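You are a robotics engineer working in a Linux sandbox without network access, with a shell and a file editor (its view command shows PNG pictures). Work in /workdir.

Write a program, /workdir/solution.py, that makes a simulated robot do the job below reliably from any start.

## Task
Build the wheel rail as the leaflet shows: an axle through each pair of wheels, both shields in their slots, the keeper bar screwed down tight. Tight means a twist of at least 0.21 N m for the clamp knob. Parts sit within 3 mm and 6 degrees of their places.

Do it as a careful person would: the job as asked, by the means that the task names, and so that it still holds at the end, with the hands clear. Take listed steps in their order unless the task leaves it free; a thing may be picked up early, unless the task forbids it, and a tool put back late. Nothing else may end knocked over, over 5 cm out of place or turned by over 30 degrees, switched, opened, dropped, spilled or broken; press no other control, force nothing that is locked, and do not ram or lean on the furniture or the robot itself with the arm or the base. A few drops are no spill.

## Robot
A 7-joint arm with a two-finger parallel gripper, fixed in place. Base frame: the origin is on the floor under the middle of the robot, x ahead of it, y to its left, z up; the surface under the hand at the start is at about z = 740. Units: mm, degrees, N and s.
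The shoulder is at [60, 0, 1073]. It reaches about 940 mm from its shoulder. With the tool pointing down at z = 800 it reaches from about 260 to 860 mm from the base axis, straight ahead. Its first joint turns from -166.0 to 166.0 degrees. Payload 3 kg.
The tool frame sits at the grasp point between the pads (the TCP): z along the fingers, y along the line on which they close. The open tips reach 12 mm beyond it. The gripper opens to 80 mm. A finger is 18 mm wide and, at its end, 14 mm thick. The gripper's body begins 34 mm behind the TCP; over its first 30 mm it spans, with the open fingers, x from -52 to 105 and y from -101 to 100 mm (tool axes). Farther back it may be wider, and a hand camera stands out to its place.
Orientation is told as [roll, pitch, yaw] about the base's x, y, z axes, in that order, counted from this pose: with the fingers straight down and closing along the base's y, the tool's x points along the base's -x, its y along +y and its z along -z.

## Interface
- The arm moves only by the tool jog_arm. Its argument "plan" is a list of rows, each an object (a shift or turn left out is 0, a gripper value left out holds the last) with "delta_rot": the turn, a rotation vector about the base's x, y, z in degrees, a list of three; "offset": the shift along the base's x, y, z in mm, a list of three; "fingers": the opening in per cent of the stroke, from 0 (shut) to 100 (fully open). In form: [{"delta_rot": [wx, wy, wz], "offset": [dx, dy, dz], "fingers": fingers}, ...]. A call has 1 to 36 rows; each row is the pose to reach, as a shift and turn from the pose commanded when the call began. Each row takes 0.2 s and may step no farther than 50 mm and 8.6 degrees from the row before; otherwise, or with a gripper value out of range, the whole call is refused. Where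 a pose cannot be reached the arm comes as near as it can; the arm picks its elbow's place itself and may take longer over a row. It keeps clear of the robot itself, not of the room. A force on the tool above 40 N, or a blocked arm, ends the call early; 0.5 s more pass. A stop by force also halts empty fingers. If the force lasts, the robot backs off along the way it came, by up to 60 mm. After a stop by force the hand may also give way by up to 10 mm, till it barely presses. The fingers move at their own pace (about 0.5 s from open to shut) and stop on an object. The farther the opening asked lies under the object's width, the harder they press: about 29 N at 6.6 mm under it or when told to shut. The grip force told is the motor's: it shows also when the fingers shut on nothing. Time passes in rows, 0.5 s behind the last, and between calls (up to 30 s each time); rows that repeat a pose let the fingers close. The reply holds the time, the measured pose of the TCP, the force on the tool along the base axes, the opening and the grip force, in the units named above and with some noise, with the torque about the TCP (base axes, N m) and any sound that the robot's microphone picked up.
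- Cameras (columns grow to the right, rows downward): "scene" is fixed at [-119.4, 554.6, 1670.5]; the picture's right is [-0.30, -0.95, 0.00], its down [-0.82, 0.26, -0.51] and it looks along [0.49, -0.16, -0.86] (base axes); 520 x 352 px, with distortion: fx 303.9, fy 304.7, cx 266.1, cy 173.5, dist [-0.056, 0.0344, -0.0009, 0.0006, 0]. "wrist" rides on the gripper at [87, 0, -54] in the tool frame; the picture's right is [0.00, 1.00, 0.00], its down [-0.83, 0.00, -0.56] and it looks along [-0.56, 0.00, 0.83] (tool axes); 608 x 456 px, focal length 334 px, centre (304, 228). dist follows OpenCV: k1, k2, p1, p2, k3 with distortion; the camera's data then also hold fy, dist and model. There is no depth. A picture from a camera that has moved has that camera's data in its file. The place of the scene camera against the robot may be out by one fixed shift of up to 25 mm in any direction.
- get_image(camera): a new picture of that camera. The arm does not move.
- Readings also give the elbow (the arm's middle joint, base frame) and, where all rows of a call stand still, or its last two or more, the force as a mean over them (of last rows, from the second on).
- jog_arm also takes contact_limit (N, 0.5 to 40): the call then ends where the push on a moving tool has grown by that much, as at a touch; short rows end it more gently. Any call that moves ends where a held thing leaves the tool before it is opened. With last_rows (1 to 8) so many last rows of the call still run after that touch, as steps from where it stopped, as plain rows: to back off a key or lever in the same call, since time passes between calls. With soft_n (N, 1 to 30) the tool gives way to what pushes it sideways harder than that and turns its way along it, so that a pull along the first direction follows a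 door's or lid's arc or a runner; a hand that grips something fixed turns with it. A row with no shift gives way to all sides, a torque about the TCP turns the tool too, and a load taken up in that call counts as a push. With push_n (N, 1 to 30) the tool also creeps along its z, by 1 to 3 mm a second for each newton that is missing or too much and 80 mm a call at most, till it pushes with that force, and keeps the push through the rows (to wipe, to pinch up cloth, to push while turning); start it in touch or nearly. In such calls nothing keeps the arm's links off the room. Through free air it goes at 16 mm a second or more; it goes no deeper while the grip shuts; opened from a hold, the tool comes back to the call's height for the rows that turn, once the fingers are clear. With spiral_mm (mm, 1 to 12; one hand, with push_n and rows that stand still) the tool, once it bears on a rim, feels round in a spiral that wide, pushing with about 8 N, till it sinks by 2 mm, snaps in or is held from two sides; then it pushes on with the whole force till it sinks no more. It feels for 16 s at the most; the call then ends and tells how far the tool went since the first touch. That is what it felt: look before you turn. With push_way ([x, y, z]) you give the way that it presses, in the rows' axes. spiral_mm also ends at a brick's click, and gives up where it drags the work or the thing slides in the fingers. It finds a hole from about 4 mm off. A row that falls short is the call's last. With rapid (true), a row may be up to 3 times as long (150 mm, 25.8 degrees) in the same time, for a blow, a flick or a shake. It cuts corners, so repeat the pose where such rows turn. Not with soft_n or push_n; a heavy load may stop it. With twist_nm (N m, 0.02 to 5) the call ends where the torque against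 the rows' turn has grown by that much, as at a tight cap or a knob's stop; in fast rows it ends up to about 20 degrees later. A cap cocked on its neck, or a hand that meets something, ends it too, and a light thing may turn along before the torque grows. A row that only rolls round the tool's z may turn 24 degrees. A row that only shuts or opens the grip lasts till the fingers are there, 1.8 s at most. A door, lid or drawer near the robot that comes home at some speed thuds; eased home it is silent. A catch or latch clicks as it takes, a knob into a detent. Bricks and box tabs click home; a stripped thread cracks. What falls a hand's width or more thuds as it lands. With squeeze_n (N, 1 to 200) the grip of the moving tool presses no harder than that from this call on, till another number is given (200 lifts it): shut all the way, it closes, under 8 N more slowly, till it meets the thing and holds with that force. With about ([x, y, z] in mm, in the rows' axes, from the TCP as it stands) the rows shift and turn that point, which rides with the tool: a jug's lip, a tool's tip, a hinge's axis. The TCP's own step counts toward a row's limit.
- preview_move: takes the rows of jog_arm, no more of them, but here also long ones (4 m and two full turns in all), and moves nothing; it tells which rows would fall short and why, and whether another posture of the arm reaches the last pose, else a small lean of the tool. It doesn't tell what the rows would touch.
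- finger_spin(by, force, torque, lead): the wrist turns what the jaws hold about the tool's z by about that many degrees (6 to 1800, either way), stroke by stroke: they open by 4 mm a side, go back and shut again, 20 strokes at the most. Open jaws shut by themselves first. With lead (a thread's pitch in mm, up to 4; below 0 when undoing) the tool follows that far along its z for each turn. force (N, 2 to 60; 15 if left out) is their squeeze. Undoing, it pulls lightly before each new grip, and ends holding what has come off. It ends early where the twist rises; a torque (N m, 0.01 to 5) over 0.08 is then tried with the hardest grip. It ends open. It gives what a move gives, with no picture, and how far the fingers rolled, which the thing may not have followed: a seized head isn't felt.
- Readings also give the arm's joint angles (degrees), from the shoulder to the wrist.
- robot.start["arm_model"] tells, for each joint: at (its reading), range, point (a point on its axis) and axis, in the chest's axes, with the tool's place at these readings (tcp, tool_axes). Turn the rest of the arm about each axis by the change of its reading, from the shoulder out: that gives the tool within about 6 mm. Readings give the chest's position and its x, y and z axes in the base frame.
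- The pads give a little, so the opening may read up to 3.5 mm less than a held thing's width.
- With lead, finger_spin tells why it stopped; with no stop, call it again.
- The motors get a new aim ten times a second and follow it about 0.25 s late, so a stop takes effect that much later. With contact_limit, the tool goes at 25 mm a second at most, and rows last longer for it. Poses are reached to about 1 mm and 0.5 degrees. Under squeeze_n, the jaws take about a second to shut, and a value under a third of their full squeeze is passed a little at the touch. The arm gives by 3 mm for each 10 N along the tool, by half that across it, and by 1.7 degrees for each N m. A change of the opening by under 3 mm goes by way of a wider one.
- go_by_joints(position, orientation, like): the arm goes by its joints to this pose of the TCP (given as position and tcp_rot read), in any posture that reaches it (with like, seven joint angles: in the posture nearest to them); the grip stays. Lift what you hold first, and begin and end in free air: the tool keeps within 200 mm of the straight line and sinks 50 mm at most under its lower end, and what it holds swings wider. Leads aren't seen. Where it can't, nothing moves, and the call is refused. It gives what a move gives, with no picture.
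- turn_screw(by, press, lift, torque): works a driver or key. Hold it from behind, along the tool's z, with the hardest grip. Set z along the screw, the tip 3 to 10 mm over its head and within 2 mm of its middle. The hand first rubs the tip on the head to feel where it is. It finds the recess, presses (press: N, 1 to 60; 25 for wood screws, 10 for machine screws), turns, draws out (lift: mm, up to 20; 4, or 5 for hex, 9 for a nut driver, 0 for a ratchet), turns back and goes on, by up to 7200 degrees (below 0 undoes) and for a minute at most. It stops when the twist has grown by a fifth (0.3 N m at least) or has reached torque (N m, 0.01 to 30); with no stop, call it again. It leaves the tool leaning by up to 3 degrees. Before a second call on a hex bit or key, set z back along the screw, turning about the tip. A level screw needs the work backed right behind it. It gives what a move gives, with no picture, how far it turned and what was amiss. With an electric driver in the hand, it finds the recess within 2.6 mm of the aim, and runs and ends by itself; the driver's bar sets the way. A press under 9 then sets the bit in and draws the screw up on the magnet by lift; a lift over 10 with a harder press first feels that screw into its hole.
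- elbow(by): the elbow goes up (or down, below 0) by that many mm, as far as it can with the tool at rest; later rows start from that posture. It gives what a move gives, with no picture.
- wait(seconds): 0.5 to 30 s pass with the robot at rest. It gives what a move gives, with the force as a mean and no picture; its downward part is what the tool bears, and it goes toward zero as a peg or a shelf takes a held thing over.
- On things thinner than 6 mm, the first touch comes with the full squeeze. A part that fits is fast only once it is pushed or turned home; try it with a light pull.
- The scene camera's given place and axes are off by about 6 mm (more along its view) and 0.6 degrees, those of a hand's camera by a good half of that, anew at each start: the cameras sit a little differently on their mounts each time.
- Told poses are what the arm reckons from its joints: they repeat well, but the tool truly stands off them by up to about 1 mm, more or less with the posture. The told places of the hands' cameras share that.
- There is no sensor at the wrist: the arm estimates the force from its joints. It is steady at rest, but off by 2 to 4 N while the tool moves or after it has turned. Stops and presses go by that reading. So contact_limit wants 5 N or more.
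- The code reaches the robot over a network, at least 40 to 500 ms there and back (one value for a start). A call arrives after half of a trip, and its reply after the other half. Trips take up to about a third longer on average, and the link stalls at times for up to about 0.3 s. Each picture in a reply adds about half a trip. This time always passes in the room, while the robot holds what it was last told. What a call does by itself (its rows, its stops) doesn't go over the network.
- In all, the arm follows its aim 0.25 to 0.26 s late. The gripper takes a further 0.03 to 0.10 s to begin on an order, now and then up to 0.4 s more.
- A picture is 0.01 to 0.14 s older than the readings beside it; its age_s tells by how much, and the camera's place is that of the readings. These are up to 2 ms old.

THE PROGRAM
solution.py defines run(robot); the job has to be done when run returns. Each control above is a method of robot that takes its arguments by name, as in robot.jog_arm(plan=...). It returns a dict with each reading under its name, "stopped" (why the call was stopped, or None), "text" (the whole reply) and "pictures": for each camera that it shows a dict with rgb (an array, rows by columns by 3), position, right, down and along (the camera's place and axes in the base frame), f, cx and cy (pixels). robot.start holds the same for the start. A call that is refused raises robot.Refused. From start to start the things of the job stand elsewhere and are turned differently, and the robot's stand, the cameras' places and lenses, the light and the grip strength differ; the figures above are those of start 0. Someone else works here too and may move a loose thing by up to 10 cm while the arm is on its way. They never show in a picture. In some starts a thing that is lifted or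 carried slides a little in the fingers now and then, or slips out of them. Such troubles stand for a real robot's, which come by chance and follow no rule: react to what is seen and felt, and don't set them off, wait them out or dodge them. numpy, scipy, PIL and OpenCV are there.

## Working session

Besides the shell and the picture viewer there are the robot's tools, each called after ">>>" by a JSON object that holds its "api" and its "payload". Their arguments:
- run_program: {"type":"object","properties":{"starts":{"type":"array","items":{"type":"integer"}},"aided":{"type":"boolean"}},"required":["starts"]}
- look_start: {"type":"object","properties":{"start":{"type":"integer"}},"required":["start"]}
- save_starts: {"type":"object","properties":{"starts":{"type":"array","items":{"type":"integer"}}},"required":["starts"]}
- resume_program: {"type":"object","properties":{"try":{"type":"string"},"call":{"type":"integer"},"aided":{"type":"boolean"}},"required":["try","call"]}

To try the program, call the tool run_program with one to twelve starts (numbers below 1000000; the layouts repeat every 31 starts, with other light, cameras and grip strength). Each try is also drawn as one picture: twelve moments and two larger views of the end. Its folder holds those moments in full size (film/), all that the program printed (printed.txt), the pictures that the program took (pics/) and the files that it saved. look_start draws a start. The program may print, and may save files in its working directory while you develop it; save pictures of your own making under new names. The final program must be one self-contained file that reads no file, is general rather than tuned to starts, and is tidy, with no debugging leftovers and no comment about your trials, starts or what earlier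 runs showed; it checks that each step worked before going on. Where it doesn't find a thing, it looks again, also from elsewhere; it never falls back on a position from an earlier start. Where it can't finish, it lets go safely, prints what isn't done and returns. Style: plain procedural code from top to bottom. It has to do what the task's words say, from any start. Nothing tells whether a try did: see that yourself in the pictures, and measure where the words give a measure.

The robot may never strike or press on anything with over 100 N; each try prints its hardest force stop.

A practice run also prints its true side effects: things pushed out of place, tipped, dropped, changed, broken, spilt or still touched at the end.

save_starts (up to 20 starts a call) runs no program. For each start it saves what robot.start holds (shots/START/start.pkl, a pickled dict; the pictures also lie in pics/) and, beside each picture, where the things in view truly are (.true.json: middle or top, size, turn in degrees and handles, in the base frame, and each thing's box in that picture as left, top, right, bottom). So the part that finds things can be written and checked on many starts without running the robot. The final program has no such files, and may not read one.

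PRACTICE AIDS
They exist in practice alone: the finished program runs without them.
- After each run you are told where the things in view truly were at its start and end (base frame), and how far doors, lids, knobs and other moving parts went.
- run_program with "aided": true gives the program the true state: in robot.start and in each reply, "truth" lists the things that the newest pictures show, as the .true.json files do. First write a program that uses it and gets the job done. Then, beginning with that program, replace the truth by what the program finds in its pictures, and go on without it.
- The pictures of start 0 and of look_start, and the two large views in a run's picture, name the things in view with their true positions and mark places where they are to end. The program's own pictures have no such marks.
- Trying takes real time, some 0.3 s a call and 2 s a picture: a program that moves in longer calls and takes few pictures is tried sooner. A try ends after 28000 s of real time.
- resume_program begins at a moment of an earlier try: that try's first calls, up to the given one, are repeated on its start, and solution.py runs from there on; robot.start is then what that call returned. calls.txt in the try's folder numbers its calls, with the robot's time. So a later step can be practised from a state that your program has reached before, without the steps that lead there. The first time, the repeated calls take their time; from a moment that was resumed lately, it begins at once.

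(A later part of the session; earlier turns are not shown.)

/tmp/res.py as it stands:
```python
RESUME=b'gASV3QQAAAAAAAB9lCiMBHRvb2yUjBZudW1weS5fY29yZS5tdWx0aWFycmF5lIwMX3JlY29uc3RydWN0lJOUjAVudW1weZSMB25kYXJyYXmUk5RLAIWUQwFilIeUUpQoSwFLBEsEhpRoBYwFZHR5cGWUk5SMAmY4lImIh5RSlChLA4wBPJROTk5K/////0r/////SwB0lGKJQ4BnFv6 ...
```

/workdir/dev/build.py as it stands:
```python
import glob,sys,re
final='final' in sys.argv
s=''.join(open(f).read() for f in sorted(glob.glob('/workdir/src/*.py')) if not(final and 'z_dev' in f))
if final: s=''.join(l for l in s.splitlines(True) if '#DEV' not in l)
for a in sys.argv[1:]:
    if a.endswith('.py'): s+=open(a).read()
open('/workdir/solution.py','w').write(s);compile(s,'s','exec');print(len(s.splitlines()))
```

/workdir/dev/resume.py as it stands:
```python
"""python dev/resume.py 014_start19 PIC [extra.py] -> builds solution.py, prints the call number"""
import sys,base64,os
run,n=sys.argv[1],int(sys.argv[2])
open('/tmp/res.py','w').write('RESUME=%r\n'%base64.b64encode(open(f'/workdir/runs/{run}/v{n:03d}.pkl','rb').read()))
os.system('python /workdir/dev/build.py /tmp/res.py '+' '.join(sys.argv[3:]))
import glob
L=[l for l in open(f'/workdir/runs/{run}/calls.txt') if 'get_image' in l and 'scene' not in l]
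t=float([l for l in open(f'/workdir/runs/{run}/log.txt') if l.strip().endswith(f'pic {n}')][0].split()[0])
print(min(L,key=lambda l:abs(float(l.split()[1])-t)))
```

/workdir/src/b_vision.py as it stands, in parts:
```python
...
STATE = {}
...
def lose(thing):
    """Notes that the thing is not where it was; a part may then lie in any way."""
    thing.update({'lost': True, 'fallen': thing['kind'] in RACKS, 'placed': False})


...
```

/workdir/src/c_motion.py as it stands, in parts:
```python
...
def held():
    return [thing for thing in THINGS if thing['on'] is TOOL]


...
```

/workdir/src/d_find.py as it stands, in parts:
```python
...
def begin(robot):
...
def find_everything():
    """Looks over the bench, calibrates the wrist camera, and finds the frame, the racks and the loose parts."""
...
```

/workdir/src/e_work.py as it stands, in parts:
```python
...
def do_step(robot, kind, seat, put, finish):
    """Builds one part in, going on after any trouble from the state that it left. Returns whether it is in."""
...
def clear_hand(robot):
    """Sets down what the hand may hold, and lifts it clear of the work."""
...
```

```bash
cd /workdir; cat > dev/inject2.py <<'E'

FAST = 1
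class _Dropper:
    def __init__(s, robot): s.r = robot; s.armed = None
    def __getattr__(s, n): return getattr(s.r, n)
    def jog_arm(s, plan, **o):
        if s.armed is not None and held():
            if s.armed >= 1: s.armed -= 1
            else:
                k = int(s.armed * len(plan)); s.armed = None; w = held()[0]['width']
                rows = [dict(r, fingers=0 if i <= k else (w + 6) / .8) for i, r in enumerate((plan + plan[-1:] * 2)[:k + 2][:36])]
                s.r.jog_arm(plan=rows, **o); s.r.jog_arm(plan=[{'fingers': min(100, (w + 6) / .8)}] * 2)
                rep = s.r.jog_arm(plan=[{'fingers': 0}] * 2)
                log('INJECTED', k)
                return dict(rep, stopped='left the tool')
        return s.r.jog_arm(plan=plan, **o)
def run(robot):
    robot = _Dropper(robot)
    if 'RESUME' in globals(): resume(robot)
    begin(robot); find_everything()
    rng = np.random.default_rng(int(STATE['reply']['position'][0] * 10) + SEED)
    for i in WHICH:
        robot.armed = rng.uniform(*WHEN[STEPS[i][0]]) if i in DROP else None
        ok = do_step(robot, *STEPS[i])
        log('==== DONE' if ok else '==== FAILED', i, STEPS[i][0])
        if not ok: print('FAILED', i); break
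    clear_hand(robot)
E
sed -n 80,104p runs/047_start166/log.txt | cut -c1-110; grep -n "DONE" runs/047_start166/log.txt | head -20
cat > /tmp/x.py <<'E'
_res = resume
def resume(robot):
    d = _pk.loads(__import__('base64').b64decode(RESUME))
    for t in d['things']:
        if t['on'] and t['on']['id'] == -1: t['pose'] = d['TOOL']['pose'] @ t['pose']; t['on'] = None; lose(t)
    globals()['RESUME'] = __import__('base64').b64encode(_pk.dumps(d))
    return _res(robot)
STEPS = STEPS[:3]
E
python dev/resume.py 047_start166 14 /tmp/x.py
```

```text
62 ==== DONE 1 wheel
66     . 11  [74.4 634.8 881.6] [-0.26 -0.62 -0.40] [-0.14 -0.01 0.06] [-0.8, -1.5, 1.2] -0.10 33.80 0.10 [77,
66   pic 13
66 measure wheel tray 0.73 1.00 [0.38 -0.19 0.00 0.00 0.00 -0.03]
66 measure wheel 0.95 1.00 [1.37 -0.41 0.01 -0.00 0.00 0.06]
68     . 4  [75.7 633.1 821.5] [0.13 -0.78 -0.15] [-0.14 -0.01 0.04] [0.7, -0.3, 1.7] 0.05 33.80 0.20 [79, 35,
69     . 6 {'contact_limit': 9} [75.4 633.7 800.2] [-0.17 -0.18 0.55] [-0.14 -0.01 0.04] [-0.3, -0.9, 0.4] 0.1
71     . 2 {'squeeze_n': 200} [75.4 633.6 800.0] [-0.17 -0.28 0.35] [-0.14 -0.01 0.04] [-0.1, -0.8, 0.1] 0.15 
71 gripped wheel 19.90 [0.01 -0.25 0.55] [634.1 88.6 799.6 51.2 0.00 0.00] 20.00 True
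72     . 4  [75.6 633.4 819.9] [0.08 -0.40 0.15] [-0.10 -0.01 0.02] [-1.6, 0.8, -2.1] -0.26 19.90 19.90 [79, 3
75     . 12  [372.2 556.5 881.7] [0.50 -0.23 -0.30] [-0.17 0.11 -0.10] [-1.7, -0.8, -0.6] -0.33 19.90 19.50 [5
75   pic 14
75     . fits [0.88 0.73 0.75 0.37 0.33]
75 held wheel 0.88 [0.23 0.08 -1.27] [-0.01 -0.00 0.02]
75 measure frame 0.82 1.00 [0.34 -0.05 -0.00 -0.00 0.00 -0.03]
77     . 3  [372.2 557.1 840.1] [0.37 0.37 -0.32] [-0.18 0.12 -0.10] [-2.0, 0.9, -1.8] -0.07 19.90 19.60 [54, 
77 entry [0.10 -0.52 -35.7 -0.21 0.00 0.10]
81     . 13 {'contact_limit': 7} [371.6 557.1 803.9] [-0.23 0.37 0.48] [-0.18 0.12 -0.10] [2.0, -2.1, 1.4] -0.
81 lowered 0 -0.52
82     . 3  [371.6 557.1 803.8] [0.00 0.00 -0.10] [0.00 0.00 0.00] [1.6, -1.2, 1.3] -0.12 25.00 0.00 [54, 37, 
84     . 4  [371.6 556.7 882.4] [0.00 -0.40 0.40] [0.17 -0.11 0.00] [0.6, 0.6, 0.0] -0.24 25.00 0.00 [53, 29, 
84   pic 15
84 measure frame 0.78 1.00 [-0.31 0.14 0.00 -0.00 0.00 -0.00]
84 measure wheel 0.95 0.86 [1.52 -0.27 0.28 -0.00 0.00 -0.02]
84 ==== DONE 2 wheel
80:62 ==== DONE 1 wheel
104:84 ==== DONE 2 wheel
128:105 ==== DONE 3 wheel
152:127 ==== DONE 4 wheel
176:148 ==== DONE 5 wheel
200:171 ==== DONE 6 wheel
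224:193 ==== DONE 7 wheel
248:217 ==== DONE 8 wheel
282:252 ==== DONE 9 axle
316:287 ==== DONE 10 axle
350:321 ==== DONE 11 axle
384:355 ==== DONE 12 axle
418:394 ==== DONE 13 shield
452:433 ==== DONE 14 shield
479:465 ==== DONE 15 keeper
575:631 ==== DONE 16 knob
671:796 ==== DONE 17 knob
1952
41 75.5 s get_image
```

>>> {"api": "resume_program", "payload": {"try": "046_start166", "call": 41}}

```text
start 166: the program ran to its end; ended at 202 s after 67 calls; force stops 0; side effects: none; picture: runs/052_start166/film.png
truly, at the start (base frame, mm): wheel rail frame middle [463.0, 520.0, 764.0], turned -34.0 degrees; rail wheel middle [76.0, 634.0, 779.0], turned -40.0 degrees; rail wheel middle [143.0, 577.0, 779.0], turned -40.0 degrees; rail wheel middle [116.0, 681.0, 779.0], turned -40.0 degrees; rail wheel middle [183.0, 624.0, 779.0], turned -40.0 degrees; rail wheel middle [156.0, 729.0, 779.0], turned -40.0 degrees; rail wheel middle [223.0, 672.0, 779.0], turned -40.0 degrees; rail wheel middle [196.0, 776.0, 779.0], turned -40.0 degrees; rail wheel middle [263.0, 719.0, 779.0], turned -40.0 degrees; steel axle middle [605.0, 267.0, 766.0], turned -54.0 degrees; steel axle middle [630.0, 231.0, 766.0], turned -54.0 degrees; steel axle middle [656.0, 195.0, 766.0], turned -54.0 degrees; steel axle middle [681.0, 159.0, 766.0], turned -54.0 degrees; side shield middle [291.0, 357.0, 768.0], turned -46.0 degrees; side shield middle [321.0, 386.0, 768.0], turned -46.0 degrees; keeper bar middle [352.0, 417.0, 764.0], turned -46.0 degrees
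truly, at the end (base frame, mm): wheel rail frame middle [463.0, 520.0, 764.0], turned -34.0 degrees; rail wheel middle [372.0, 557.0, 783.0], turned -33.0 degrees; rail wheel middle [395.0, 589.0, 783.0], turned -34.0 degrees; rail wheel middle [116.0, 681.0, 779.0], turned -40.0 degrees; rail wheel middle [447.0, 555.0, 783.0], turned -34.0 degrees; rail wheel middle [156.0, 729.0, 779.0], turned -40.0 degrees; rail wheel middle [223.0, 672.0, 779.0], turned -40.0 degrees; rail wheel middle [196.0, 776.0, 779.0], turned -40.0 degrees; rail wheel middle [263.0, 719.0, 779.0], turned -40.0 degrees; steel axle middle [605.0, 267.0, 766.0], turned -54.0 degrees; steel axle middle [630.0, 231.0, 766.0], turned -54.0 degrees; steel axle middle [656.0, 195.0, 766.0], turned -54.0 degrees; steel axle middle [681.0, 159.0, 766.0], turned -54.0 degrees; side shield middle [291.0, 357.0, 768.0], turned -46.0 degrees; side shield middle [321.0, 386.0, 768.0], turned -46.0 degrees; keeper bar middle [352.0, 417.0, 764.0], turned -46.0 degrees
Trouble: something lies in the way.
Trouble: something lies in the way.
The wheel rail is built.
```

```bash
cd /workdir; grep -v "fallen wheel\|fits" runs/052_start166/log.txt | cut -c1-190 | sed -n 1,110p
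```

```text
80     . 8  [182.4 625.1 883.0] [0.38 -0.36 1.00] [-0.08 0.06 -0.21] [0.8, -0.4, 0.2] -0.04 34.00 0.00 [69, 29, 10, 107, -7, 44, -56] 
80   pic 1
80 measure wheel tray 0.67 0.96 [-0.28 -0.54 0.00 -0.00 0.00 0.05]
80 measure wheel 0.87 1.00 [1.25 -0.03 0.01 -0.00 0.00 0.03]
82     . 4  [182.9 624.5 822.4] [0.47 0.08 0.75] [-0.08 0.06 -0.29] [0.6, -0.8, -1.5] 0.14 34.00 0.00 [70, 35, 8, 107, -7, 37, -55] 
84     . 6 {'contact_limit': 9} [183.2 624.8 799.9] [0.77 0.38 0.25] [-0.01 0.14 -0.29] [-0.2, 0.7, 2.7] -0.06 34.00 0.00 [71, 38, 8, 106, -8, 35, -55] 
86     . 2 {'squeeze_n': 200} [183.0 624.8 799.9] [0.57 0.38 0.25] [-0.01 0.14 0.21] [-0.7, 1.9, 2.6] -0.04 19.90 20.20 [70, 38, 8, 106, -8, 35, -55] 
86 gripped wheel 19.90 [-0.34 0.79 0.25] [636.3 78.9 799.7 60.9 0.00 0.00] 20.00 True
87     . 4  [182.4 624.3 819.7] [-0.20 -0.23 -0.03] [-0.01 0.10 0.15] [-0.1, 1.2, -0.2] -0.22 19.90 19.50 [70, 35, 8, 107, -8, 37, -55] 
90     . 10  [372.3 556.8 882.3] [0.31 0.26 0.30] [-0.12 0.20 -0.10] [-0.5, 1.1, 1.0] -0.07 19.90 20.20 [53, 29, 8, 107, -5, 44, -82] 
90   pic 2
90 held wheel 0.85 [1.36 0.08 -1.16] [0.03 0.00 0.01]
90 measure frame 0.76 1.00 [0.14 0.32 0.00 0.00 0.00 0.03]
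93     . 11 {'contact_limit': 7} [372.2 556.1 864.2] [1.01 -1.41 24.0] [-0.09 0.18 -0.04] [1.7, -2.6, 0.6] 0.12 19.90 20.50 [54, 31, 6, 107, -4, 42, -82] ["stopped in row 7: the force on the
93 TROUBLE something lies in the way [372.2 556.1 864.2 179.8 0.10 -33.7] 19.90
93   pic 3
94     . 4  [370.8 558.3 882.1] [-0.39 0.79 0.10] [0.16 -0.35 -0.04] [0.5, -0.7, -0.6] 0.11 19.90 20.30 [55, 29, 6, 107, -4, 43, -82] 
94   pic 4
94 held wheel 0.80 [0.07 0.04 -0.12] [0.00 0.00 0.02]
94 measure frame 0.76 1.00 [0.06 -0.21 0.00 0.00 -0.00 -0.01]
97     . 11 {'contact_limit': 7} [370.8 557.9 865.5] [-0.30 0.50 25.4] [0.16 -0.35 -0.04] [0.6, 1.8, 0.5] 0.05 19.90 20.00 [54, 30, 6, 107, -5, 41, -82] ["stopped in row 7: the force on the 
97 TROUBLE something lies in the way [370.8 557.9 865.5 -179.7 -0.20 -33.7] 19.90
97   pic 5
100     . 9  [141.0 578.4 881.6] [0.31 -0.33 -0.40] [-0.07 0.32 0.01] [-0.4, 0.2, -1.4] 0.02 19.90 20.40 [71, 21, 10, 119, -5, 39, -54] 
100   pic 6
100 held wheel 0.84 [-0.37 0.01 0.18] [-0.02 -0.00 0.01]
100 measure wheel tray 0.76 1.00 [-0.07 0.33 0.00 0.00 0.00 -0.04]
104     . 16 {'contact_limit': 7} [141.4 579.3 821.7] [0.33 0.49 -0.09] [-0.09 0.34 0.04] [1.5, 2.3, 1.6] 0.11 19.90 19.90 [72, 29, 9, 119, -8, 32, -52] 
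104 entry [-0.06 -0.59 -22.9 -0.28 -0.20 -0.04]
108     . 13 {'contact_limit': 7} [141.4 579.5 800.1] [0.33 0.69 2.31] [-0.09 0.34 0.04] [-0.5, -2.2, 1.5] -0.13 19.90 19.90 [72, 31, 9, 118, -9, 30, -51] ["stopped in row 13: the force on t
108 lowered 0 1.31
110     . 3  [141.4 579.5 800.1] [0.00 0.00 0.00] [0.00 0.00 0.00] [-0.8, -1.9, 0.9] -0.14 29.90 0.10 [72, 31, 9, 118, -9, 30, -51] 
111     . 3  [141.6 579.3 830.3] [0.02 -0.25 0.20] [0.00 0.00 0.00] [-0.5, -2.3, -0.5] -0.30 29.90 0.00 [71, 28, 10, 119, -8, 33, -52] 
115     . 15  [480.3 518.6 897.9] [-0.07 -0.53 -0.22] [-0.20 -0.07 0.09] [4.3, -2.0, -1.2] -0.35 79.70 0.10 [40, 49, 3, 69, 24, 88, -28] 
115   pic 7
117     . 8  [357.0 527.2 955.1] [-0.18 -0.12 0.34] [0.22 -0.01 -0.11] [3.4, -3.2, 1.4] -0.49 79.70 0.00 [65, 17, -5, 113, 2, 49, -1] 
117   pic 8
120     . 7  [399.8 604.0 921.5] [-0.26 0.26 -0.43] [-0.00 -0.21 0.18] [3.5, -4.0, 1.1] -0.49 79.70 0.00 [62, 58, -3, 47, 2, 100, -1] 
120   pic 9
120 measure frame 0.72 0.98 [0.06 0.10 -0.00 0.00 0.00 -0.05]
120 measure wheel tray 0.73 0.98 [-0.87 -0.21 0.00 0.00 0.00 -0.13]
120 measure shield tray 0.99 1.00 [0.00 0.29 -0.00 -0.00 -0.00 0.14]
120 measure keeper 0.78 1.00 [0.75 1.73 -0.00 0.00 -0.00 0.32]
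120 sought wheel True [387.1 562.6 804.9 42.7 0.00 145.4]
134     . 25  [400.9 583.1 882.1] [0.02 0.52 0.10] [-0.10 0.17 -0.24] [-0.2, -0.5, -1.8] -0.17 69.70 0.00 [49, 67, 23, 40, -16, 107, -169] 
134   pic 10
134 measure wheel 0.79 0.83 [-0.06 0.42 0.33 -0.56 0.06 0.55]
137     . 3 {'contact_limit': 12} [400.3 581.8 843.4] [-0.40 -0.36 -0.15] [-0.20 -0.06 -0.24] [1.4, 2.0, 0.2] 0.14 69.70 0.00 [48, 68, 23, 45, -17, 102, -169] 
140     . 11 {'contact_limit': 9} [388.4 563.9 807.7] [0.43 0.13 -0.29] [0.24 0.06 -0.15] [-0.1, -1.9, 1.4] -0.19 69.70 0.10 [46, 62, 22, 60, -15, 92, -169] 
142     . 2 {'squeeze_n': 7} [388.4 563.9 807.8] [0.43 0.13 -0.19] [0.24 0.06 -0.15] [-0.7, -2.1, 1.6] -0.20 55.70 5.90 [46, 62, 22, 60, -15, 92, -169] 
143     . 2 {'squeeze_n': 200} [388.4 563.9 807.8] [0.30 0.09 -0.14] [0.17 0.04 -0.21] [-0.5, -2.1, 1.8] -0.21 55.40 19.70 [46, 62, 22, 60, -15, 92, -169] 
143 gripped wheel 55.40 [-0.45 -0.28 -0.06] [652.2 59.8 808.0 176.1 2.52 32.1] 55.70 False
144     . 4  [388.1 563.9 828.0] [-0.09 0.06 0.11] [0.12 0.03 -0.05] [-0.5, -1.2, 0.5] -0.18 55.40 19.20 [45, 60, 22, 60, -15, 93, -169] 
148     . 12  [72.5 635.2 882.0] [-0.96 -0.50 0.00] [0.06 0.07 -0.07] [-2.0, -3.6, 0.1] -0.30 55.30 19.70 [64, 29, 25, 113, -31, 36, -117] 
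148   pic 11
148 held wheel 0.73 [-0.27 0.04 -0.20] [0.00 -1.20 -0.01]
148 measure wheel tray 0.78 1.00 [1.20 0.07 0.00 -0.00 0.00 0.18]
150     . 4  [75.0 634.4 804.7] [0.32 -0.49 0.24] [-0.00 -0.00 -0.05] [-0.5, -4.2, -0.9] -0.24 55.30 19.80 [70, 37, 18, 111, -39, 28, -111] 
150 entry [4.35 0.56 -22.8 -0.01 -0.00 0.05]
154     . 13 {'contact_limit': 7} [74.7 635.2 782.2] [0.02 0.31 1.74] [-0.00 -0.00 -0.05] [-1.8, -1.0, 2.6] 0.08 55.30 19.30 [71, 40, 17, 110, -41, 26, -109] ["stopped in row 13: the force o
154 lowered 0 0.74
155     . 3  [74.8 635.2 782.2] [0.10 0.00 0.00] [0.00 0.00 0.00] [-1.9, -0.3, 2.4] 0.06 65.30 0.00 [71, 40, 17, 110, -41, 26, -109] 
156     . 3  [70.8 630.1 811.3] [-0.16 -0.66 -0.33] [0.00 0.00 0.00] [0.2, 1.1, 0.5] 0.00 65.30 0.00 [69, 36, 19, 112, -39, 28, -110] 
160     . 17  [74.6 634.4 882.3] [0.00 -0.33 0.30] [0.13 0.15 0.33] [-0.8, 1.0, 1.1] 0.24 34.30 0.00 [74, 29, 15, 108, -10, 43, -44] 
160   pic 12
160 measure wheel tray 0.69 1.00 [0.07 0.62 0.00 -0.00 0.00 -0.05]
160 measure wheel 0.94 1.00 [1.55 0.35 0.00 -0.00 -0.00 0.20]
162     . 4  [76.1 634.3 821.4] [-0.31 -0.21 -0.24] [0.13 0.15 0.18] [-0.5, 1.4, 1.9] 0.12 34.30 0.10 [75, 36, 13, 107, -13, 37, -43] 
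164     . 6 {'contact_limit': 9} [76.5 634.3 800.0] [0.09 -0.21 0.36] [0.13 0.15 0.18] [-0.7, 0.0, 0.0] -0.08 34.30 0.00 [75, 38, 13, 107, -13, 35, -42] 
166     . 2 {'squeeze_n': 200} [76.3 634.4 799.9] [-0.11 -0.11 0.26] [-0.36 0.04 0.18] [-0.5, -0.5, 1.4] -0.24 19.80 19.70 [75, 38, 13, 106, -13, 36, -42] 
166 gripped wheel 19.80 [-0.20 -0.11 0.36] [634.7 88.5 799.6 51.4 0.00 -0.00] 20.00 True
167     . 4  [76.5 634.0 819.5] [0.12 -0.48 -0.22] [-0.25 0.03 0.13] [0.0, -0.9, -1.8] -0.18 19.80 20.10 [75, 36, 14, 107, -13, 38, -43] 
170     . 12  [372.0 556.8 882.2] [-0.24 0.10 0.20] [-0.12 -0.16 -0.27] [1.2, 0.1, -1.0] 0.03 19.80 19.90 [50, 29, 10, 107, -7, 44, -80] 
170   pic 13
170 held wheel 0.85 [0.24 0.02 -0.86] [0.06 0.00 -0.02]
170 measure frame 0.86 1.00 [-0.43 0.02 0.00 0.00 0.00 0.06]
172     . 3  [371.5 557.0 840.6] [-0.17 -0.02 -0.04] [-0.07 -0.19 -0.31] [-2.0, -0.9, -0.4] 0.08 19.80 20.00 [51, 33, 10, 107, -9, 39, -79] 
172 entry [-0.13 0.14 -36.0 0.05 0.20 0.31]
176     . 13 {'contact_limit': 7} [371.7 557.2 804.0] [0.03 0.18 0.36] [-0.10 -0.06 0.19] [1.1, 1.9, -1.0] 0.16 19.80 20.30 [51, 38, 9, 106, -10, 36, -79] 
176 lowered 0 -0.64
177     . 3  [371.7 557.1 803.9] [0.03 0.08 -0.10] [-0.10 -0.06 0.19] [1.1, 1.5, -1.4] 0.00 24.80 0.10 [51, 38, 9, 106, -10, 36, -79] 
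179     . 4  [371.9 557.1 882.4] [0.22 0.05 0.40] [-0.07 -0.04 0.14] [1.6, 0.6, -1.0] -0.16 24.80 0.10 [49, 29, 12, 107, -8, 44, -80] 
179   pic 14
179 measure frame 0.84 1.00 [0.29 0.03 0.00 0.00 0.00 -0.05]
179 measure wheel 0.92 0.82 [-0.31 0.14 0.14 -0.00 0.00 0.23]
179 ==== DONE 2 wheel
182     . 9  [142.0 578.5 882.0] [-0.14 0.16 0.00] [0.14 0.01 0.09] [1.9, 1.0, -1.0] -0.15 33.80 0.10 [66, 22, 15, 120, -9, 38, -51] 
182   pic 15
182 measure wheel tray 0.73 1.00 [-0.44 -0.07 0.00 0.00 0.00 -0.02]
182 measure wheel 0.99 0.95 [0.67 0.35 0.02 -0.00 0.00 0.01]
184     . 4  [142.1 578.5 822.0] [-0.36 0.08 0.34] [0.21 0.09 0.10] [2.3, 0.7, -0.4] -0.11 33.80 0.10 [68, 29, 12, 119, -11, 32, -50] 
186     . 6 {'contact_limit': 9} [142.5 578.4 799.7] [0.04 -0.02 0.04] [0.21 0.09 0.10] [0.3, -1.1, 1.5] 0.23 33.80 0.10 [69, 32, 11, 118, -12, 30, -49] 
187     . 2 {'squeeze_n': 200} [142.4 578.4 799.6] [-0.06 -0.02 -0.06] [0.21 0.09 0.10] [0.1, -1.0, 1.5] 0.17 19.90 20.30 [69, 32, 11, 118, -12, 30, -49] 
187 gripped wheel 19.90 [-0.04 0.01 0.04] [584.3 81.9 799.7 57.8 0.00 -0.00] 20.00 True
188     . 4  [142.6 578.6 820.0] [0.16 0.19 0.36] [0.14 0.06 0.07] [-1.7, -0.4, -0.8] -0.02 19.90 20.50 [68, 29, 12, 119, -11, 32, -50] 
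192     . 13  [447.7 554.6 881.9] [0.48 0.31 -0.10] [0.05 0.09 -0.38] [-1.3, -0.1, -1.3] 0.17 19.90 19.90 [45, 35, 10, 97, -8, 48, -86] 
192   pic 16
192 held wheel 0.83 [1.26 0.13 -1.22] [-0.06 0.00 0.05]
192 measure frame 0.80 1.00 [0.23 -0.12 0.00 0.00 0.00 0.02]
194     . 3  [446.5 554.2 840.4] [0.16 -0.65 0.45] [0.00 0.12 0.05] [-1.7, -0.7, 1.2] 0.10 19.90 19.60 [46, 39, 10, 97, -9, 44, -85] 
194 entry [0.49 0.41 -36.4 -0.06 -0.10 -0.05]
197     . 13 {'contact_limit': 7} [447.0 554.8 803.6] [0.66 -0.05 0.65] [0.00 0.12 0.05] [1.1, 1.0, 0.6] 0.05 19.90 20.00 [47, 43, 8, 96, -8, 41, -86] 
197 lowered 0 -0.35
199     . 3  [446.9 554.7 803.5] [0.56 -0.15 -0.10] [0.00 0.12 0.05] [1.0, 0.9, -0.1] -0.02 25.00 0.10 [47, 43, 8, 96, -8, 41, -86] 
200     . 4  [446.6 555.1 882.2] [0.09 0.30 0.20] [0.00 0.08 0.03] [0.2, 0.8, -3.9] -0.19 25.00 0.20 [46, 35, 10, 97, -7, 48, -86] 
200   pic 17
200 measure frame 0.79 1.00 [-0.23 0.11 0.00 0.00 0.00 0.02]
200 measure wheel 0.95 0.91 [-0.06 0.13 0.96 0.00 -0.00 0.13]
200 ==== DONE 3 wheel
202     . 4  [446.3 555.1 960.4] [-0.24 0.21 0.40] [0.00 0.06 0.02] [0.8, 1.1, -2.7] -0.16 25.00 0.10 [45, 28, 11, 95, -6, 56, -87] 
```

```bash
cd /workdir; cat > /tmp/x.py <<'E'
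SEED=5; WHICH=range(8); DROP=range(1,8); WHEN={'wheel':(1.5,3.2)}
E
python dev/build.py /tmp/x.py dev/inject2.py
```

```text
1971
```

>>> {"api": "run_program", "payload": {"starts": [1,3,4,9,10,11,13,17,20,22]}}

```text
start 1: the program ran to its end; ended at 541 s after 286 calls; force stops 0; side effects: none; picture: runs/053_start1/film.png
truly, at the start (base frame, mm): wheel rail frame middle [451.0, 481.0, 764.0], turned -44.0 degrees; rail wheel middle [16.0, 562.0, 779.0], turned -33.0 degrees; rail wheel middle [89.0, 514.0, 779.0], turned -33.0 degrees; rail wheel middle [49.0, 614.0, 779.0], turned -33.0 degrees; rail wheel middle [123.0, 566.0, 779.0], turned -33.0 degrees; rail wheel middle [83.0, 666.0, 779.0], turned -33.0 degrees; rail wheel middle [157.0, 618.0, 779.0], turned -33.0 degrees; rail wheel middle [117.0, 718.0, 779.0], turned -33.0 degrees; rail wheel middle [191.0, 670.0, 779.0], turned -33.0 degrees; steel axle middle [699.0, 290.0, 766.0], turned -49.0 degrees; steel axle middle [728.0, 257.0, 766.0], turned -49.0 degrees; steel axle middle [756.0, 224.0, 766.0], turned -49.0 degrees; steel axle middle [785.0, 190.0, 766.0], turned -49.0 degrees; side shield middle [274.0, 285.0, 768.0], turned -46.0 degrees; side shield middle [305.0, 314.0, 768.0], turned -46.0 degrees; keeper bar middle [336.0, 344.0, 764.0], turned -46.0 degrees
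truly, at the end (base frame, mm): wheel rail frame middle [452.0, 481.0, 764.0], turned -44.0 degrees; rail wheel middle [369.0, 531.0, 783.0], turned -43.0 degrees; rail wheel middle [396.0, 561.0, 783.0], turned -44.0 degrees; rail wheel middle [415.0, 488.0, 783.0], turned -44.0 degrees; rail wheel middle [442.0, 517.0, 783.0], turned -44.0 degrees; rail wheel middle [460.0, 445.0, 783.0], turned -43.0 degrees; rail wheel middle [487.0, 474.0, 783.0], turned -43.0 degrees; rail wheel middle [507.0, 401.0, 783.0], turned -43.0 degrees; rail wheel middle [535.0, 429.0, 783.0], turned -44.0 degrees; steel axle middle [699.0, 290.0, 766.0], turned -49.0 degrees; steel axle middle [728.0, 257.0, 766.0], turned -49.0 degrees; steel axle middle [756.0, 224.0, 766.0], turned -49.0 degrees; steel axle middle [785.0, 190.0, 766.0], turned -49.0 degrees; side shield middle [274.0, 285.0, 768.0], turned -46.0 degrees; side shield middle [305.0, 314.0, 768.0], turned -46.0 degrees; keeper bar middle [336.0, 344.0, 764.0], turned -46.0 degrees
Trouble: the wheel has slipped out of the fingers.
Trouble: the wheel has slipped out of the fingers.
Trouble: the wheel has slipped out of the fingers.
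Trouble: the wheel has slipped out of the fingers.
Trouble: the wheel has slipped out of the fingers.
Trouble: the wheel has slipped out of the fingers.
Trouble: the wheel has slipped out of the fingers.
Trouble: the wheel has slipped out of the fingers.

start 3: the program ran to its end; ended at 413 s after 233 calls; force stops 0; side effects: none; picture: runs/053_start3/film.png
truly, at the start (base frame, mm): wheel rail frame middle [380.0, 471.0, 764.0], turned 153.0 degrees; rail wheel middle [33.0, 762.0, 779.0], turned -75.0 degrees; rail wheel middle [55.0, 677.0, 779.0], turned -75.0 degrees; rail wheel middle [93.0, 778.0, 779.0], turned -75.0 degrees; rail wheel middle [115.0, 693.0, 779.0], turned -75.0 degrees; rail wheel middle [153.0, 794.0, 779.0], turned -75.0 degrees; rail wheel middle [175.0, 709.0, 779.0], turned -75.0 degrees; rail wheel middle [213.0, 809.0, 779.0], turned -75.0 degrees; rail wheel middle [235.0, 724.0, 779.0], turned -75.0 degrees; steel axle middle [547.0, 238.0, 766.0], turned -45.0 degrees; steel axle middle [578.0, 207.0, 766.0], turned -45.0 degrees; steel axle middle [609.0, 176.0, 766.0], turned -45.0 degrees; steel axle middle [640.0, 145.0, 766.0], turned -45.0 degrees; side shield middle [217.0, 254.0, 768.0], turned -46.0 degrees; side shield middle [247.0, 284.0, 768.0], turned -46.0 degrees; keeper bar middle [279.0, 314.0, 764.0], turned -46.0 degrees
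truly, at the end (base frame, mm): wheel rail frame middle [380.0, 471.0, 764.0], turned 153.0 degrees; rail wheel middle [418.0, 473.0, 783.0], turned -27.0 degrees; rail wheel middle [303.0, 532.0, 783.0], turned -27.0 degrees; rail wheel middle [398.0, 439.0, 783.0], turned -27.0 degrees; rail wheel middle [286.0, 497.0, 783.0], turned -27.0 degrees; rail wheel middle [474.0, 444.0, 783.0], turned -27.0 degrees; rail wheel middle [361.0, 503.0, 783.0], turned 153.0 degrees; rail wheel middle [458.0, 409.0, 783.0], turned -27.0 degrees; rail wheel middle [343.0, 467.0, 783.0], turned -27.0 degrees; steel axle middle [547.0, 238.0, 766.0], turned -45.0 degrees; steel axle middle [578.0, 207.0, 766.0], turned -45.0 degrees; steel axle middle [609.0, 176.0, 766.0], turned -45.0 degrees; steel axle middle [640.0, 145.0, 766.0], turned -45.0 degrees; side shield middle [217.0, 254.0, 768.0], turned -46.0 degrees; side shield middle [247.0, 284.0, 768.0], turned -46.0 degrees; keeper bar middle [279.0, 314.0, 764.0], turned -46.0 degrees
Trouble: the wheel has slipped out of the fingers.
Trouble: the wheel has slipped out of the fingers.
Trouble: the wheel has slipped out of the fingers.
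Trouble: the wheel has slipped out of the fingers.
Trouble: the wheel has slipped out of the fingers.
Trouble: the wheel has slipped out of the fingers.
Trouble: the wheel has slipped out of the fingers.

start 4: the program ran to its end; ended at 574 s after 253 calls; force stops 0; side effects: none; picture: runs/053_start4/film.png
truly, at the start (base frame, mm): wheel rail frame middle [571.0, 461.0, 764.0], turned -39.0 degrees; rail wheel middle [184.0, 682.0, 779.0], turned -49.0 degrees; rail wheel middle [241.0, 616.0, 779.0], turned -49.0 degrees; rail wheel middle [231.0, 723.0, 779.0], turned -49.0 degrees; rail wheel middle [288.0, 656.0, 779.0], turned -49.0 degrees; rail wheel middle [278.0, 763.0, 779.0], turned -49.0 degrees; rail wheel middle [335.0, 697.0, 779.0], turned -49.0 degrees; rail wheel middle [325.0, 804.0, 779.0], turned -49.0 degrees; rail wheel middle [382.0, 737.0, 779.0], turned -49.0 degrees; steel axle middle [688.0, 238.0, 766.0], turned -45.0 degrees; steel axle middle [720.0, 207.0, 766.0], turned -45.0 degrees; steel axle middle [751.0, 176.0, 766.0], turned -45.0 degrees; steel axle middle [782.0, 145.0, 766.0], turned -45.0 degrees; side shield middle [341.0, 280.0, 768.0], turned -43.0 degrees; side shield middle [369.0, 311.0, 768.0], turned -43.0 degrees; keeper bar middle [399.0, 343.0, 764.0], turned -43.0 degrees
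truly, at the end (base frame, mm): wheel rail frame middle [571.0, 461.0, 764.0], turned -39.0 degrees; rail wheel middle [482.0, 507.0, 783.0], turned -39.0 degrees; rail wheel middle [510.0, 536.0, 783.0], turned -39.0 degrees; rail wheel middle [535.0, 465.0, 783.0], turned -39.0 degrees; rail wheel middle [558.0, 497.0, 783.0], turned -39.0 degrees; rail wheel middle [584.0, 425.0, 783.0], turned -39.0 degrees; rail wheel middle [608.0, 456.0, 783.0], turned -39.0 degrees; rail wheel middle [632.0, 385.0, 783.0], turned -39.0 degrees; rail wheel middle [658.0, 414.0, 783.0], turned -39.0 degrees; steel axle middle [688.0, 238.0, 766.0], turned -45.0 degrees; steel axle middle [720.0, 207.0, 766.0], turned -45.0 degrees; steel axle middle [751.0, 176.0, 766.0], turned -45.0 degrees; steel axle middle [782.0, 145.0, 766.0], turned -45.0 degrees; side shield middle [341.0, 280.0, 768.0], turned -43.0 degrees; side shield middle [369.0, 311.0, 768.0], turned -43.0 degrees; keeper bar middle [399.0, 343.0, 764.0], turned -43.0 degrees
Trouble: the wheel has slipped out of the fingers.
Trouble: the wheel has slipped out of the fingers.
Trouble: the wheel has slipped out of the fingers.
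Trouble: the wheel has slipped out of the fingers.
Trouble: the wheel has slipped out of the fingers.
Trouble: the wheel has slipped out of the fingers.
Trouble: the wheel has slipped out of the fingers.

start 9: the program ran to its end; ended at 538 s after 272 calls; force stops 0; side effects: none; picture: runs/053_start9/film.png
truly, at the start (base frame, mm): wheel rail frame middle [692.0, -15.0, 764.0], turned -92.0 degrees; rail wheel middle [522.0, 326.0, 779.0], turned -84.0 degrees; rail wheel middle [531.0, 239.0, 779.0], turned -84.0 degrees; rail wheel middle [584.0, 332.0, 779.0], turned -84.0 degrees; rail wheel middle [593.0, 245.0, 779.0], turned -84.0 degrees; rail wheel middle [646.0, 339.0, 779.0], turned -84.0 degrees; rail wheel middle [655.0, 251.0, 779.0], turned -84.0 degrees; rail wheel middle [708.0, 345.0, 779.0], turned -84.0 degrees; rail wheel middle [716.0, 257.0, 779.0], turned -84.0 degrees; steel axle middle [725.0, -294.0, 766.0], turned -93.0 degrees; steel axle middle [724.0, -338.0, 766.0], turned -93.0 degrees; steel axle middle [722.0, -382.0, 766.0], turned -93.0 degrees; steel axle middle [720.0, -426.0, 766.0], turned -93.0 degrees; side shield middle [480.0, -33.0, 768.0], turned -93.0 degrees; side shield middle [522.0, -35.0, 768.0], turned -93.0 degrees; keeper bar middle [566.0, -38.0, 764.0], turned -93.0 degrees
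truly, at the end (base frame, mm): wheel rail frame middle [692.0, -15.0, 764.0], turned -92.0 degrees; rail wheel middle [675.0, 82.0, 783.0], turned -92.0 degrees; rail wheel middle [716.0, 79.0, 783.0], turned -92.0 degrees; rail wheel middle [673.0, 19.0, 783.0], turned -92.0 degrees; rail wheel middle [713.0, 17.0, 783.0], turned -93.0 degrees; rail wheel middle [671.0, -46.0, 783.0], turned -93.0 degrees; rail wheel middle [710.0, -50.0, 783.0], turned -93.0 degrees; rail wheel middle [668.0, -111.0, 783.0], turned -93.0 degrees; rail wheel middle [707.0, -114.0, 783.0], turned 88.0 degrees; steel axle middle [725.0, -294.0, 766.0], turned -93.0 degrees; steel axle middle [724.0, -338.0, 766.0], turned -93.0 degrees; steel axle middle [722.0, -382.0, 766.0], turned -93.0 degrees; steel axle middle [720.0, -426.0, 766.0], turned -93.0 degrees; side shield middle [480.0, -33.0, 768.0], turned -93.0 degrees; side shield middle [522.0, -35.0, 768.0], turned -93.0 degrees; keeper bar middle [566.0, -38.0, 764.0], turned -93.0 degrees
Trouble: the wheel has slipped out of the fingers.
Trouble: the wheel has slipped out of the fingers.
Trouble: the wheel has slipped out of the fingers.
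Trouble: the wheel has slipped out of the fingers.
Trouble: the wheel has slipped out of the fingers.
Trouble: the wheel has slipped out of the fingers.
Trouble: the wheel has slipped out of the fingers.
Trouble: the wheel has slipped out of the fingers.

start 10: the program ran to its end; ended at 356 s after 203 calls; force stops 0; side effects: none; picture: runs/053_start10/film.png
truly, at the start (base frame, mm): wheel rail frame middle [451.0, 398.0, 764.0], turned -48.0 degrees; rail wheel middle [68.0, 545.0, 779.0], turned -20.0 degrees; rail wheel middle [150.0, 515.0, 779.0], turned -20.0 degrees; rail wheel middle [89.0, 603.0, 779.0], turned -20.0 degrees; rail wheel middle [171.0, 573.0, 779.0], turned -20.0 degrees; rail wheel middle [110.0, 662.0, 779.0], turned -20.0 degrees; rail wheel middle [193.0, 632.0, 779.0], turned -20.0 degrees; rail wheel middle [131.0, 720.0, 779.0], turned -20.0 degrees; rail wheel middle [214.0, 690.0, 779.0], turned -20.0 degrees; steel axle middle [729.0, 203.0, 766.0], turned -39.0 degrees; steel axle middle [763.0, 175.0, 766.0], turned -39.0 degrees; steel axle middle [798.0, 148.0, 766.0], turned -39.0 degrees; steel axle middle [832.0, 120.0, 766.0], turned -39.0 degrees; side shield middle [269.0, 213.0, 768.0], turned -44.0 degrees; side shield middle [298.0, 243.0, 768.0], turned -44.0 degrees; keeper bar middle [329.0, 275.0, 764.0], turned -44.0 degrees
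truly, at the end (base frame, mm): wheel rail frame middle [451.0, 398.0, 764.0], turned -48.0 degrees; rail wheel middle [371.0, 457.0, 783.0], turned -48.0 degrees; rail wheel middle [403.0, 482.0, 783.0], turned -48.0 degrees; rail wheel middle [415.0, 409.0, 783.0], turned -49.0 degrees; rail wheel middle [445.0, 435.0, 783.0], turned -48.0 degrees; rail wheel middle [459.0, 360.0, 783.0], turned -48.0 degrees; rail wheel middle [486.0, 388.0, 783.0], turned -49.0 degrees; rail wheel middle [499.0, 315.0, 783.0], turned -48.0 degrees; rail wheel middle [529.0, 340.0, 783.0], turned -48.0 degrees; steel axle middle [729.0, 203.0, 766.0], turned -39.0 degrees; side shield middle [269.0, 213.0, 768.0], turned -44.0 degrees; side shield middle [298.0, 243.0, 768.0], turned -44.0 degrees; keeper bar middle [329.0, 275.0, 764.0], turned -44.0 degrees; clamp knob middle [520.0, 176.0, 751.0], turned -151.0 degrees; clamp knob middle [503.0, -7.0, 751.0], turned -158.0 degrees; shield board middle [300.0, 245.0, 750.0], turned -44.0 degrees
Trouble: the wheel has slipped out of the fingers.
Trouble: the wheel has slipped out of the fingers.
Trouble: the wheel has slipped out of the fingers.
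Trouble: the wheel has slipped out of the fingers.
Trouble: the wheel has slipped out of the fingers.
Trouble: the wheel has slipped out of the fingers.
Trouble: the wheel has slipped out of the fingers.

start 11: the program ran to its end; ended at 313 s after 180 calls; force stops 0; side effects: none; picture: runs/053_start11/film.png
truly, at the start (base frame, mm): wheel rail frame middle [463.0, 520.0, 764.0], turned -34.0 degrees; rail wheel middle [76.0, 634.0, 779.0], turned -40.0 degrees; rail wheel middle [143.0, 577.0, 779.0], turned -40.0 degrees; rail wheel middle [116.0, 681.0, 779.0], turned -40.0 degrees; rail wheel middle [183.0, 624.0, 779.0], turned -40.0 degrees; rail wheel middle [156.0, 729.0, 779.0], turned -40.0 degrees; rail wheel middle [223.0, 672.0, 779.0], turned -40.0 degrees; rail wheel middle [196.0, 776.0, 779.0], turned -40.0 degrees; rail wheel middle [263.0, 719.0, 779.0], turned -40.0 degrees; steel axle middle [605.0, 267.0, 766.0], turned -54.0 degrees; steel axle middle [630.0, 231.0, 766.0], turned -54.0 degrees; steel axle middle [656.0, 195.0, 766.0], turned -54.0 degrees; steel axle middle [681.0, 159.0, 766.0], turned -54.0 degrees; side shield middle [291.0, 357.0, 768.0], turned -46.0 degrees; side shield middle [321.0, 386.0, 768.0], turned -46.0 degrees; keeper bar middle [352.0, 417.0, 764.0], turned -46.0 degrees
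truly, at the end (base frame, mm): wheel rail frame middle [463.0, 520.0, 764.0], turned -34.0 degrees; rail wheel middle [373.0, 557.0, 783.0], turned -34.0 degrees; rail wheel middle [396.0, 590.0, 783.0], turned -34.0 degrees; rail wheel middle [426.0, 522.0, 783.0], turned -34.0 degrees; rail wheel middle [449.0, 554.0, 783.0], turned -34.0 degrees; rail wheel middle [478.0, 487.0, 783.0], turned -34.0 degrees; rail wheel middle [501.0, 519.0, 783.0], turned -35.0 degrees; rail wheel middle [530.0, 451.0, 783.0], turned -34.0 degrees; rail wheel middle [553.0, 485.0, 783.0], turned -34.0 degrees; steel axle middle [605.0, 267.0, 766.0], turned -54.0 degrees; steel axle middle [630.0, 231.0, 766.0], turned -54.0 degrees; steel axle middle [656.0, 195.0, 766.0], turned -54.0 degrees; steel axle middle [681.0, 159.0, 766.0], turned -54.0 degrees; side shield middle [291.0, 357.0, 768.0], turned -46.0 degrees; side shield middle [321.0, 386.0, 768.0], turned -46.0 degrees; keeper bar middle [352.0, 417.0, 764.0], turned -46.0 degrees
Trouble: the wheel has slipped out of the fingers.
Trouble: the wheel has slipped out of the fingers.
Trouble: the wheel has slipped out of the fingers.
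Trouble: the wheel has slipped out of the fingers.
Trouble: the wheel has slipped out of the fingers.
Trouble: the wheel has slipped out of the fingers.
Trouble: the wheel has slipped out of the fingers.

start 13: the program ran to its end; ended at 651 s after 312 calls; force stops 0; side effects: none; picture: runs/053_start13/film.png
truly, at the start (base frame, mm): wheel rail frame middle [590.0, 418.0, 764.0], turned -49.0 degrees; rail wheel middle [157.0, 607.0, 779.0], turned -40.0 degrees; rail wheel middle [224.0, 550.0, 779.0], turned -40.0 degrees; rail wheel middle [197.0, 654.0, 779.0], turned -40.0 degrees; rail wheel middle [264.0, 597.0, 779.0], turned -40.0 degrees; rail wheel middle [237.0, 701.0, 779.0], turned -40.0 degrees; rail wheel middle [304.0, 644.0, 779.0], turned -40.0 degrees; rail wheel middle [277.0, 749.0, 779.0], turned -40.0 degrees; rail wheel middle [344.0, 692.0, 779.0], turned -40.0 degrees; steel axle middle [780.0, 252.0, 766.0], turned -36.0 degrees; steel axle middle [815.0, 226.0, 766.0], turned -36.0 degrees; steel axle middle [851.0, 200.0, 766.0], turned -36.0 degrees; steel axle middle [886.0, 173.0, 766.0], turned -36.0 degrees; side shield middle [362.0, 307.0, 768.0], turned -53.0 degrees; side shield middle [396.0, 332.0, 768.0], turned -53.0 degrees; keeper bar middle [431.0, 358.0, 764.0], turned -53.0 degrees
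truly, at the end (base frame, mm): wheel rail frame middle [590.0, 418.0, 764.0], turned -49.0 degrees; rail wheel middle [513.0, 477.0, 783.0], turned -49.0 degrees; rail wheel middle [543.0, 502.0, 783.0], turned -49.0 degrees; rail wheel middle [555.0, 427.0, 783.0], turned -49.0 degrees; rail wheel middle [585.0, 454.0, 783.0], turned -49.0 degrees; rail wheel middle [596.0, 380.0, 783.0], turned -49.0 degrees; rail wheel middle [627.0, 405.0, 783.0], turned -49.0 degrees; rail wheel middle [638.0, 332.0, 783.0], turned 131.0 degrees; rail wheel middle [668.0, 358.0, 783.0], turned -49.0 degrees; steel axle middle [780.0, 252.0, 766.0], turned -36.0 degrees; steel axle middle [815.0, 226.0, 766.0], turned -36.0 degrees; steel axle middle [851.0, 200.0, 766.0], turned -36.0 degrees; steel axle middle [886.0, 173.0, 766.0], turned -36.0 degrees; side shield middle [362.0, 307.0, 768.0], turned -53.0 degrees; side shield middle [396.0, 332.0, 768.0], turned -53.0 degrees; keeper bar middle [431.0, 358.0, 764.0], turned -53.0 degrees
Trouble: the wheel has slipped out of the fingers.
Trouble: the wheel has slipped out of the fingers.
Trouble: the wheel has slipped out of the fingers.
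Trouble: the wheel has slipped out of the fingers.
Trouble: the wheel has slipped out of the fingers.
Trouble: the wheel has slipped out of the fingers.
Trouble: the wheel has slipped out of the fingers.
Trouble: the wheel has slipped out of the fingers.
Trouble: a move fell short (left the tool).

start 17: the program ran to its end; ended at 477 s after 252 calls; force stops 0; side effects: none; picture: runs/053_start17/film.png
truly, at the start (base frame, mm): wheel rail frame middle [484.0, 479.0, 764.0], turned -59.0 degrees; rail wheel middle [100.0, 604.0, 779.0], turned -28.0 degrees; rail wheel middle [178.0, 562.0, 779.0], turned -28.0 degrees; rail wheel middle [207.0, 616.0, 779.0], turned -28.0 degrees; rail wheel middle [159.0, 713.0, 779.0], turned -28.0 degrees; rail wheel middle [237.0, 671.0, 779.0], turned -28.0 degrees; rail wheel middle [189.0, 767.0, 779.0], turned -28.0 degrees; rail wheel middle [266.0, 725.0, 779.0], turned -28.0 degrees; steel axle middle [790.0, 271.0, 766.0], turned -79.0 degrees; steel axle middle [799.0, 228.0, 766.0], turned -79.0 degrees; steel axle middle [807.0, 185.0, 766.0], turned -79.0 degrees; steel axle middle [815.0, 142.0, 766.0], turned -79.0 degrees; side shield middle [324.0, 302.0, 768.0], turned -47.0 degrees; side shield middle [354.0, 330.0, 768.0], turned -47.0 degrees; keeper bar middle [387.0, 360.0, 764.0], turned -47.0 degrees; clamp knob middle [643.0, 36.0, 751.0], turned 98.0 degrees
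truly, at the end (base frame, mm): wheel rail frame middle [484.0, 479.0, 764.0], turned -59.0 degrees; rail wheel middle [418.0, 549.0, 783.0], turned -59.0 degrees; rail wheel middle [452.0, 570.0, 783.0], turned -58.0 degrees; rail wheel middle [451.0, 495.0, 783.0], turned -58.0 degrees; rail wheel middle [485.0, 516.0, 783.0], turned -59.0 degrees; rail wheel middle [484.0, 442.0, 783.0], turned -59.0 degrees; rail wheel middle [518.0, 460.0, 783.0], turned -59.0 degrees; rail wheel middle [518.0, 385.0, 783.0], turned -58.0 degrees; rail wheel middle [551.0, 409.0, 783.0], turned 121.0 degrees; steel axle middle [790.0, 271.0, 766.0], turned -79.0 degrees; steel axle middle [799.0, 228.0, 766.0], turned -79.0 degrees; steel axle middle [807.0, 185.0, 766.0], turned -79.0 degrees; steel axle middle [815.0, 142.0, 766.0], turned -79.0 degrees; side shield middle [324.0, 302.0, 768.0], turned -47.0 degrees; side shield middle [354.0, 330.0, 768.0], turned -47.0 degrees; keeper bar middle [387.0, 360.0, 764.0], turned -47.0 degrees
Trouble: the wheel has slipped out of the fingers.
Trouble: the wheel has slipped out of the fingers.
Trouble: the wheel has slipped out of the fingers.
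Trouble: the wheel has slipped out of the fingers.
Trouble: the wheel has slipped out of the fingers.
Trouble: the wheel has slipped out of the fingers.
Trouble: the wheel has slipped out of the fingers.

start 20: the program ran to its end; ended at 446 s after 232 calls; force stops 0; side effects: none; picture: runs/053_start20/film.png
truly, at the start (base frame, mm): wheel rail frame middle [485.0, 493.0, 764.0], turned -50.0 degrees; rail wheel middle [156.0, 702.0, 779.0], turned -38.0 degrees; rail wheel middle [225.0, 648.0, 779.0], turned -38.0 degrees; rail wheel middle [194.0, 751.0, 779.0], turned -38.0 degrees; rail wheel middle [263.0, 697.0, 779.0], turned -38.0 degrees; rail wheel middle [232.0, 800.0, 779.0], turned -38.0 degrees; rail wheel middle [301.0, 745.0, 779.0], turned -38.0 degrees; rail wheel middle [271.0, 848.0, 779.0], turned -38.0 degrees; rail wheel middle [340.0, 794.0, 779.0], turned -38.0 degrees; steel axle middle [708.0, 330.0, 766.0], turned -51.0 degrees; steel axle middle [736.0, 296.0, 766.0], turned -51.0 degrees; steel axle middle [764.0, 262.0, 766.0], turned -51.0 degrees; steel axle middle [792.0, 228.0, 766.0], turned -51.0 degrees; side shield middle [290.0, 322.0, 768.0], turned -45.0 degrees; side shield middle [319.0, 352.0, 768.0], turned -45.0 degrees; keeper bar middle [332.0, 413.0, 764.0], turned 131.0 degrees
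truly, at the end (base frame, mm): wheel rail frame middle [485.0, 493.0, 764.0], turned -50.0 degrees; rail wheel middle [408.0, 553.0, 783.0], turned -49.0 degrees; rail wheel middle [439.0, 578.0, 783.0], turned -50.0 degrees; rail wheel middle [449.0, 505.0, 783.0], turned -50.0 degrees; rail wheel middle [478.0, 531.0, 783.0], turned -49.0 degrees; rail wheel middle [489.0, 456.0, 783.0], turned -50.0 degrees; rail wheel middle [520.0, 481.0, 783.0], turned -50.0 degrees; rail wheel middle [531.0, 408.0, 783.0], turned 130.0 degrees; rail wheel middle [562.0, 432.0, 783.0], turned 130.0 degrees; steel axle middle [708.0, 330.0, 766.0], turned -51.0 degrees; steel axle middle [736.0, 296.0, 766.0], turned -51.0 degrees; steel axle middle [764.0, 262.0, 766.0], turned -51.0 degrees; steel axle middle [792.0, 228.0, 766.0], turned -51.0 degrees; side shield middle [290.0, 322.0, 768.0], turned -45.0 degrees; side shield middle [319.0, 352.0, 768.0], turned -45.0 degrees; keeper bar middle [332.0, 413.0, 764.0], turned 131.0 degrees
Trouble: the wheel has slipped out of the fingers.
Trouble: the wheel has slipped out of the fingers.
Trouble: the wheel has slipped out of the fingers.
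Trouble: the wheel has slipped out of the fingers.
Trouble: the wheel has slipped out of the fingers.
Trouble: the wheel has slipped out of the fingers.
Trouble: the wheel has slipped out of the fingers.

start 22: the program ran to its end; ended at 672 s after 301 calls; force stops 0; side effects: none; picture: runs/053_start22/film.png
truly, at the start (base frame, mm): wheel rail frame middle [485.0, 383.0, 764.0], turned -34.0 degrees; rail wheel middle [156.0, 596.0, 779.0], turned -27.0 degrees; rail wheel middle [235.0, 556.0, 779.0], turned -27.0 degrees; rail wheel middle [184.0, 652.0, 779.0], turned -27.0 degrees; rail wheel middle [263.0, 612.0, 779.0], turned -27.0 degrees; rail wheel middle [212.0, 707.0, 779.0], turned -27.0 degrees; rail wheel middle [291.0, 667.0, 779.0], turned -27.0 degrees; rail wheel middle [240.0, 762.0, 779.0], turned -27.0 degrees; rail wheel middle [319.0, 722.0, 779.0], turned -27.0 degrees; steel axle middle [666.0, 179.0, 766.0], turned -25.0 degrees; steel axle middle [706.0, 160.0, 766.0], turned -25.0 degrees; steel axle middle [745.0, 141.0, 766.0], turned -25.0 degrees; steel axle middle [785.0, 122.0, 766.0], turned -25.0 degrees; side shield middle [285.0, 219.0, 768.0], turned -46.0 degrees; side shield middle [316.0, 248.0, 768.0], turned -46.0 degrees; keeper bar middle [347.0, 279.0, 764.0], turned -46.0 degrees
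truly, at the end (base frame, mm): wheel rail frame middle [485.0, 383.0, 764.0], turned -34.0 degrees; rail wheel middle [395.0, 421.0, 783.0], turned 146.0 degrees; rail wheel middle [418.0, 452.0, 783.0], turned -34.0 degrees; rail wheel middle [447.0, 384.0, 783.0], turned -34.0 degrees; rail wheel middle [471.0, 417.0, 783.0], turned -34.0 degrees; rail wheel middle [500.0, 349.0, 783.0], turned -34.0 degrees; rail wheel middle [523.0, 381.0, 783.0], turned -34.0 degrees; rail wheel middle [552.0, 313.0, 783.0], turned -34.0 degrees; rail wheel middle [577.0, 344.0, 783.0], turned -34.0 degrees; steel axle middle [666.0, 179.0, 766.0], turned -25.0 degrees; steel axle middle [706.0, 160.0, 766.0], turned -25.0 degrees; steel axle middle [745.0, 141.0, 766.0], turned -25.0 degrees; steel axle middle [785.0, 122.0, 766.0], turned -25.0 degrees; side shield middle [285.0, 219.0, 768.0], turned -46.0 degrees; side shield middle [316.0, 248.0, 768.0], turned -46.0 degrees; keeper bar middle [347.0, 279.0, 764.0], turned -46.0 degrees
Trouble: the wheel has slipped out of the fingers.
Trouble: the wheel has slipped out of the fingers.
Trouble: the wheel has slipped out of the fingers.
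Trouble: the wheel has slipped out of the fingers.
Trouble: the wheel has slipped out of the fingers.
Trouble: the wheel has slipped out of the fingers.
Trouble: the wheel has slipped out of the fingers.
```

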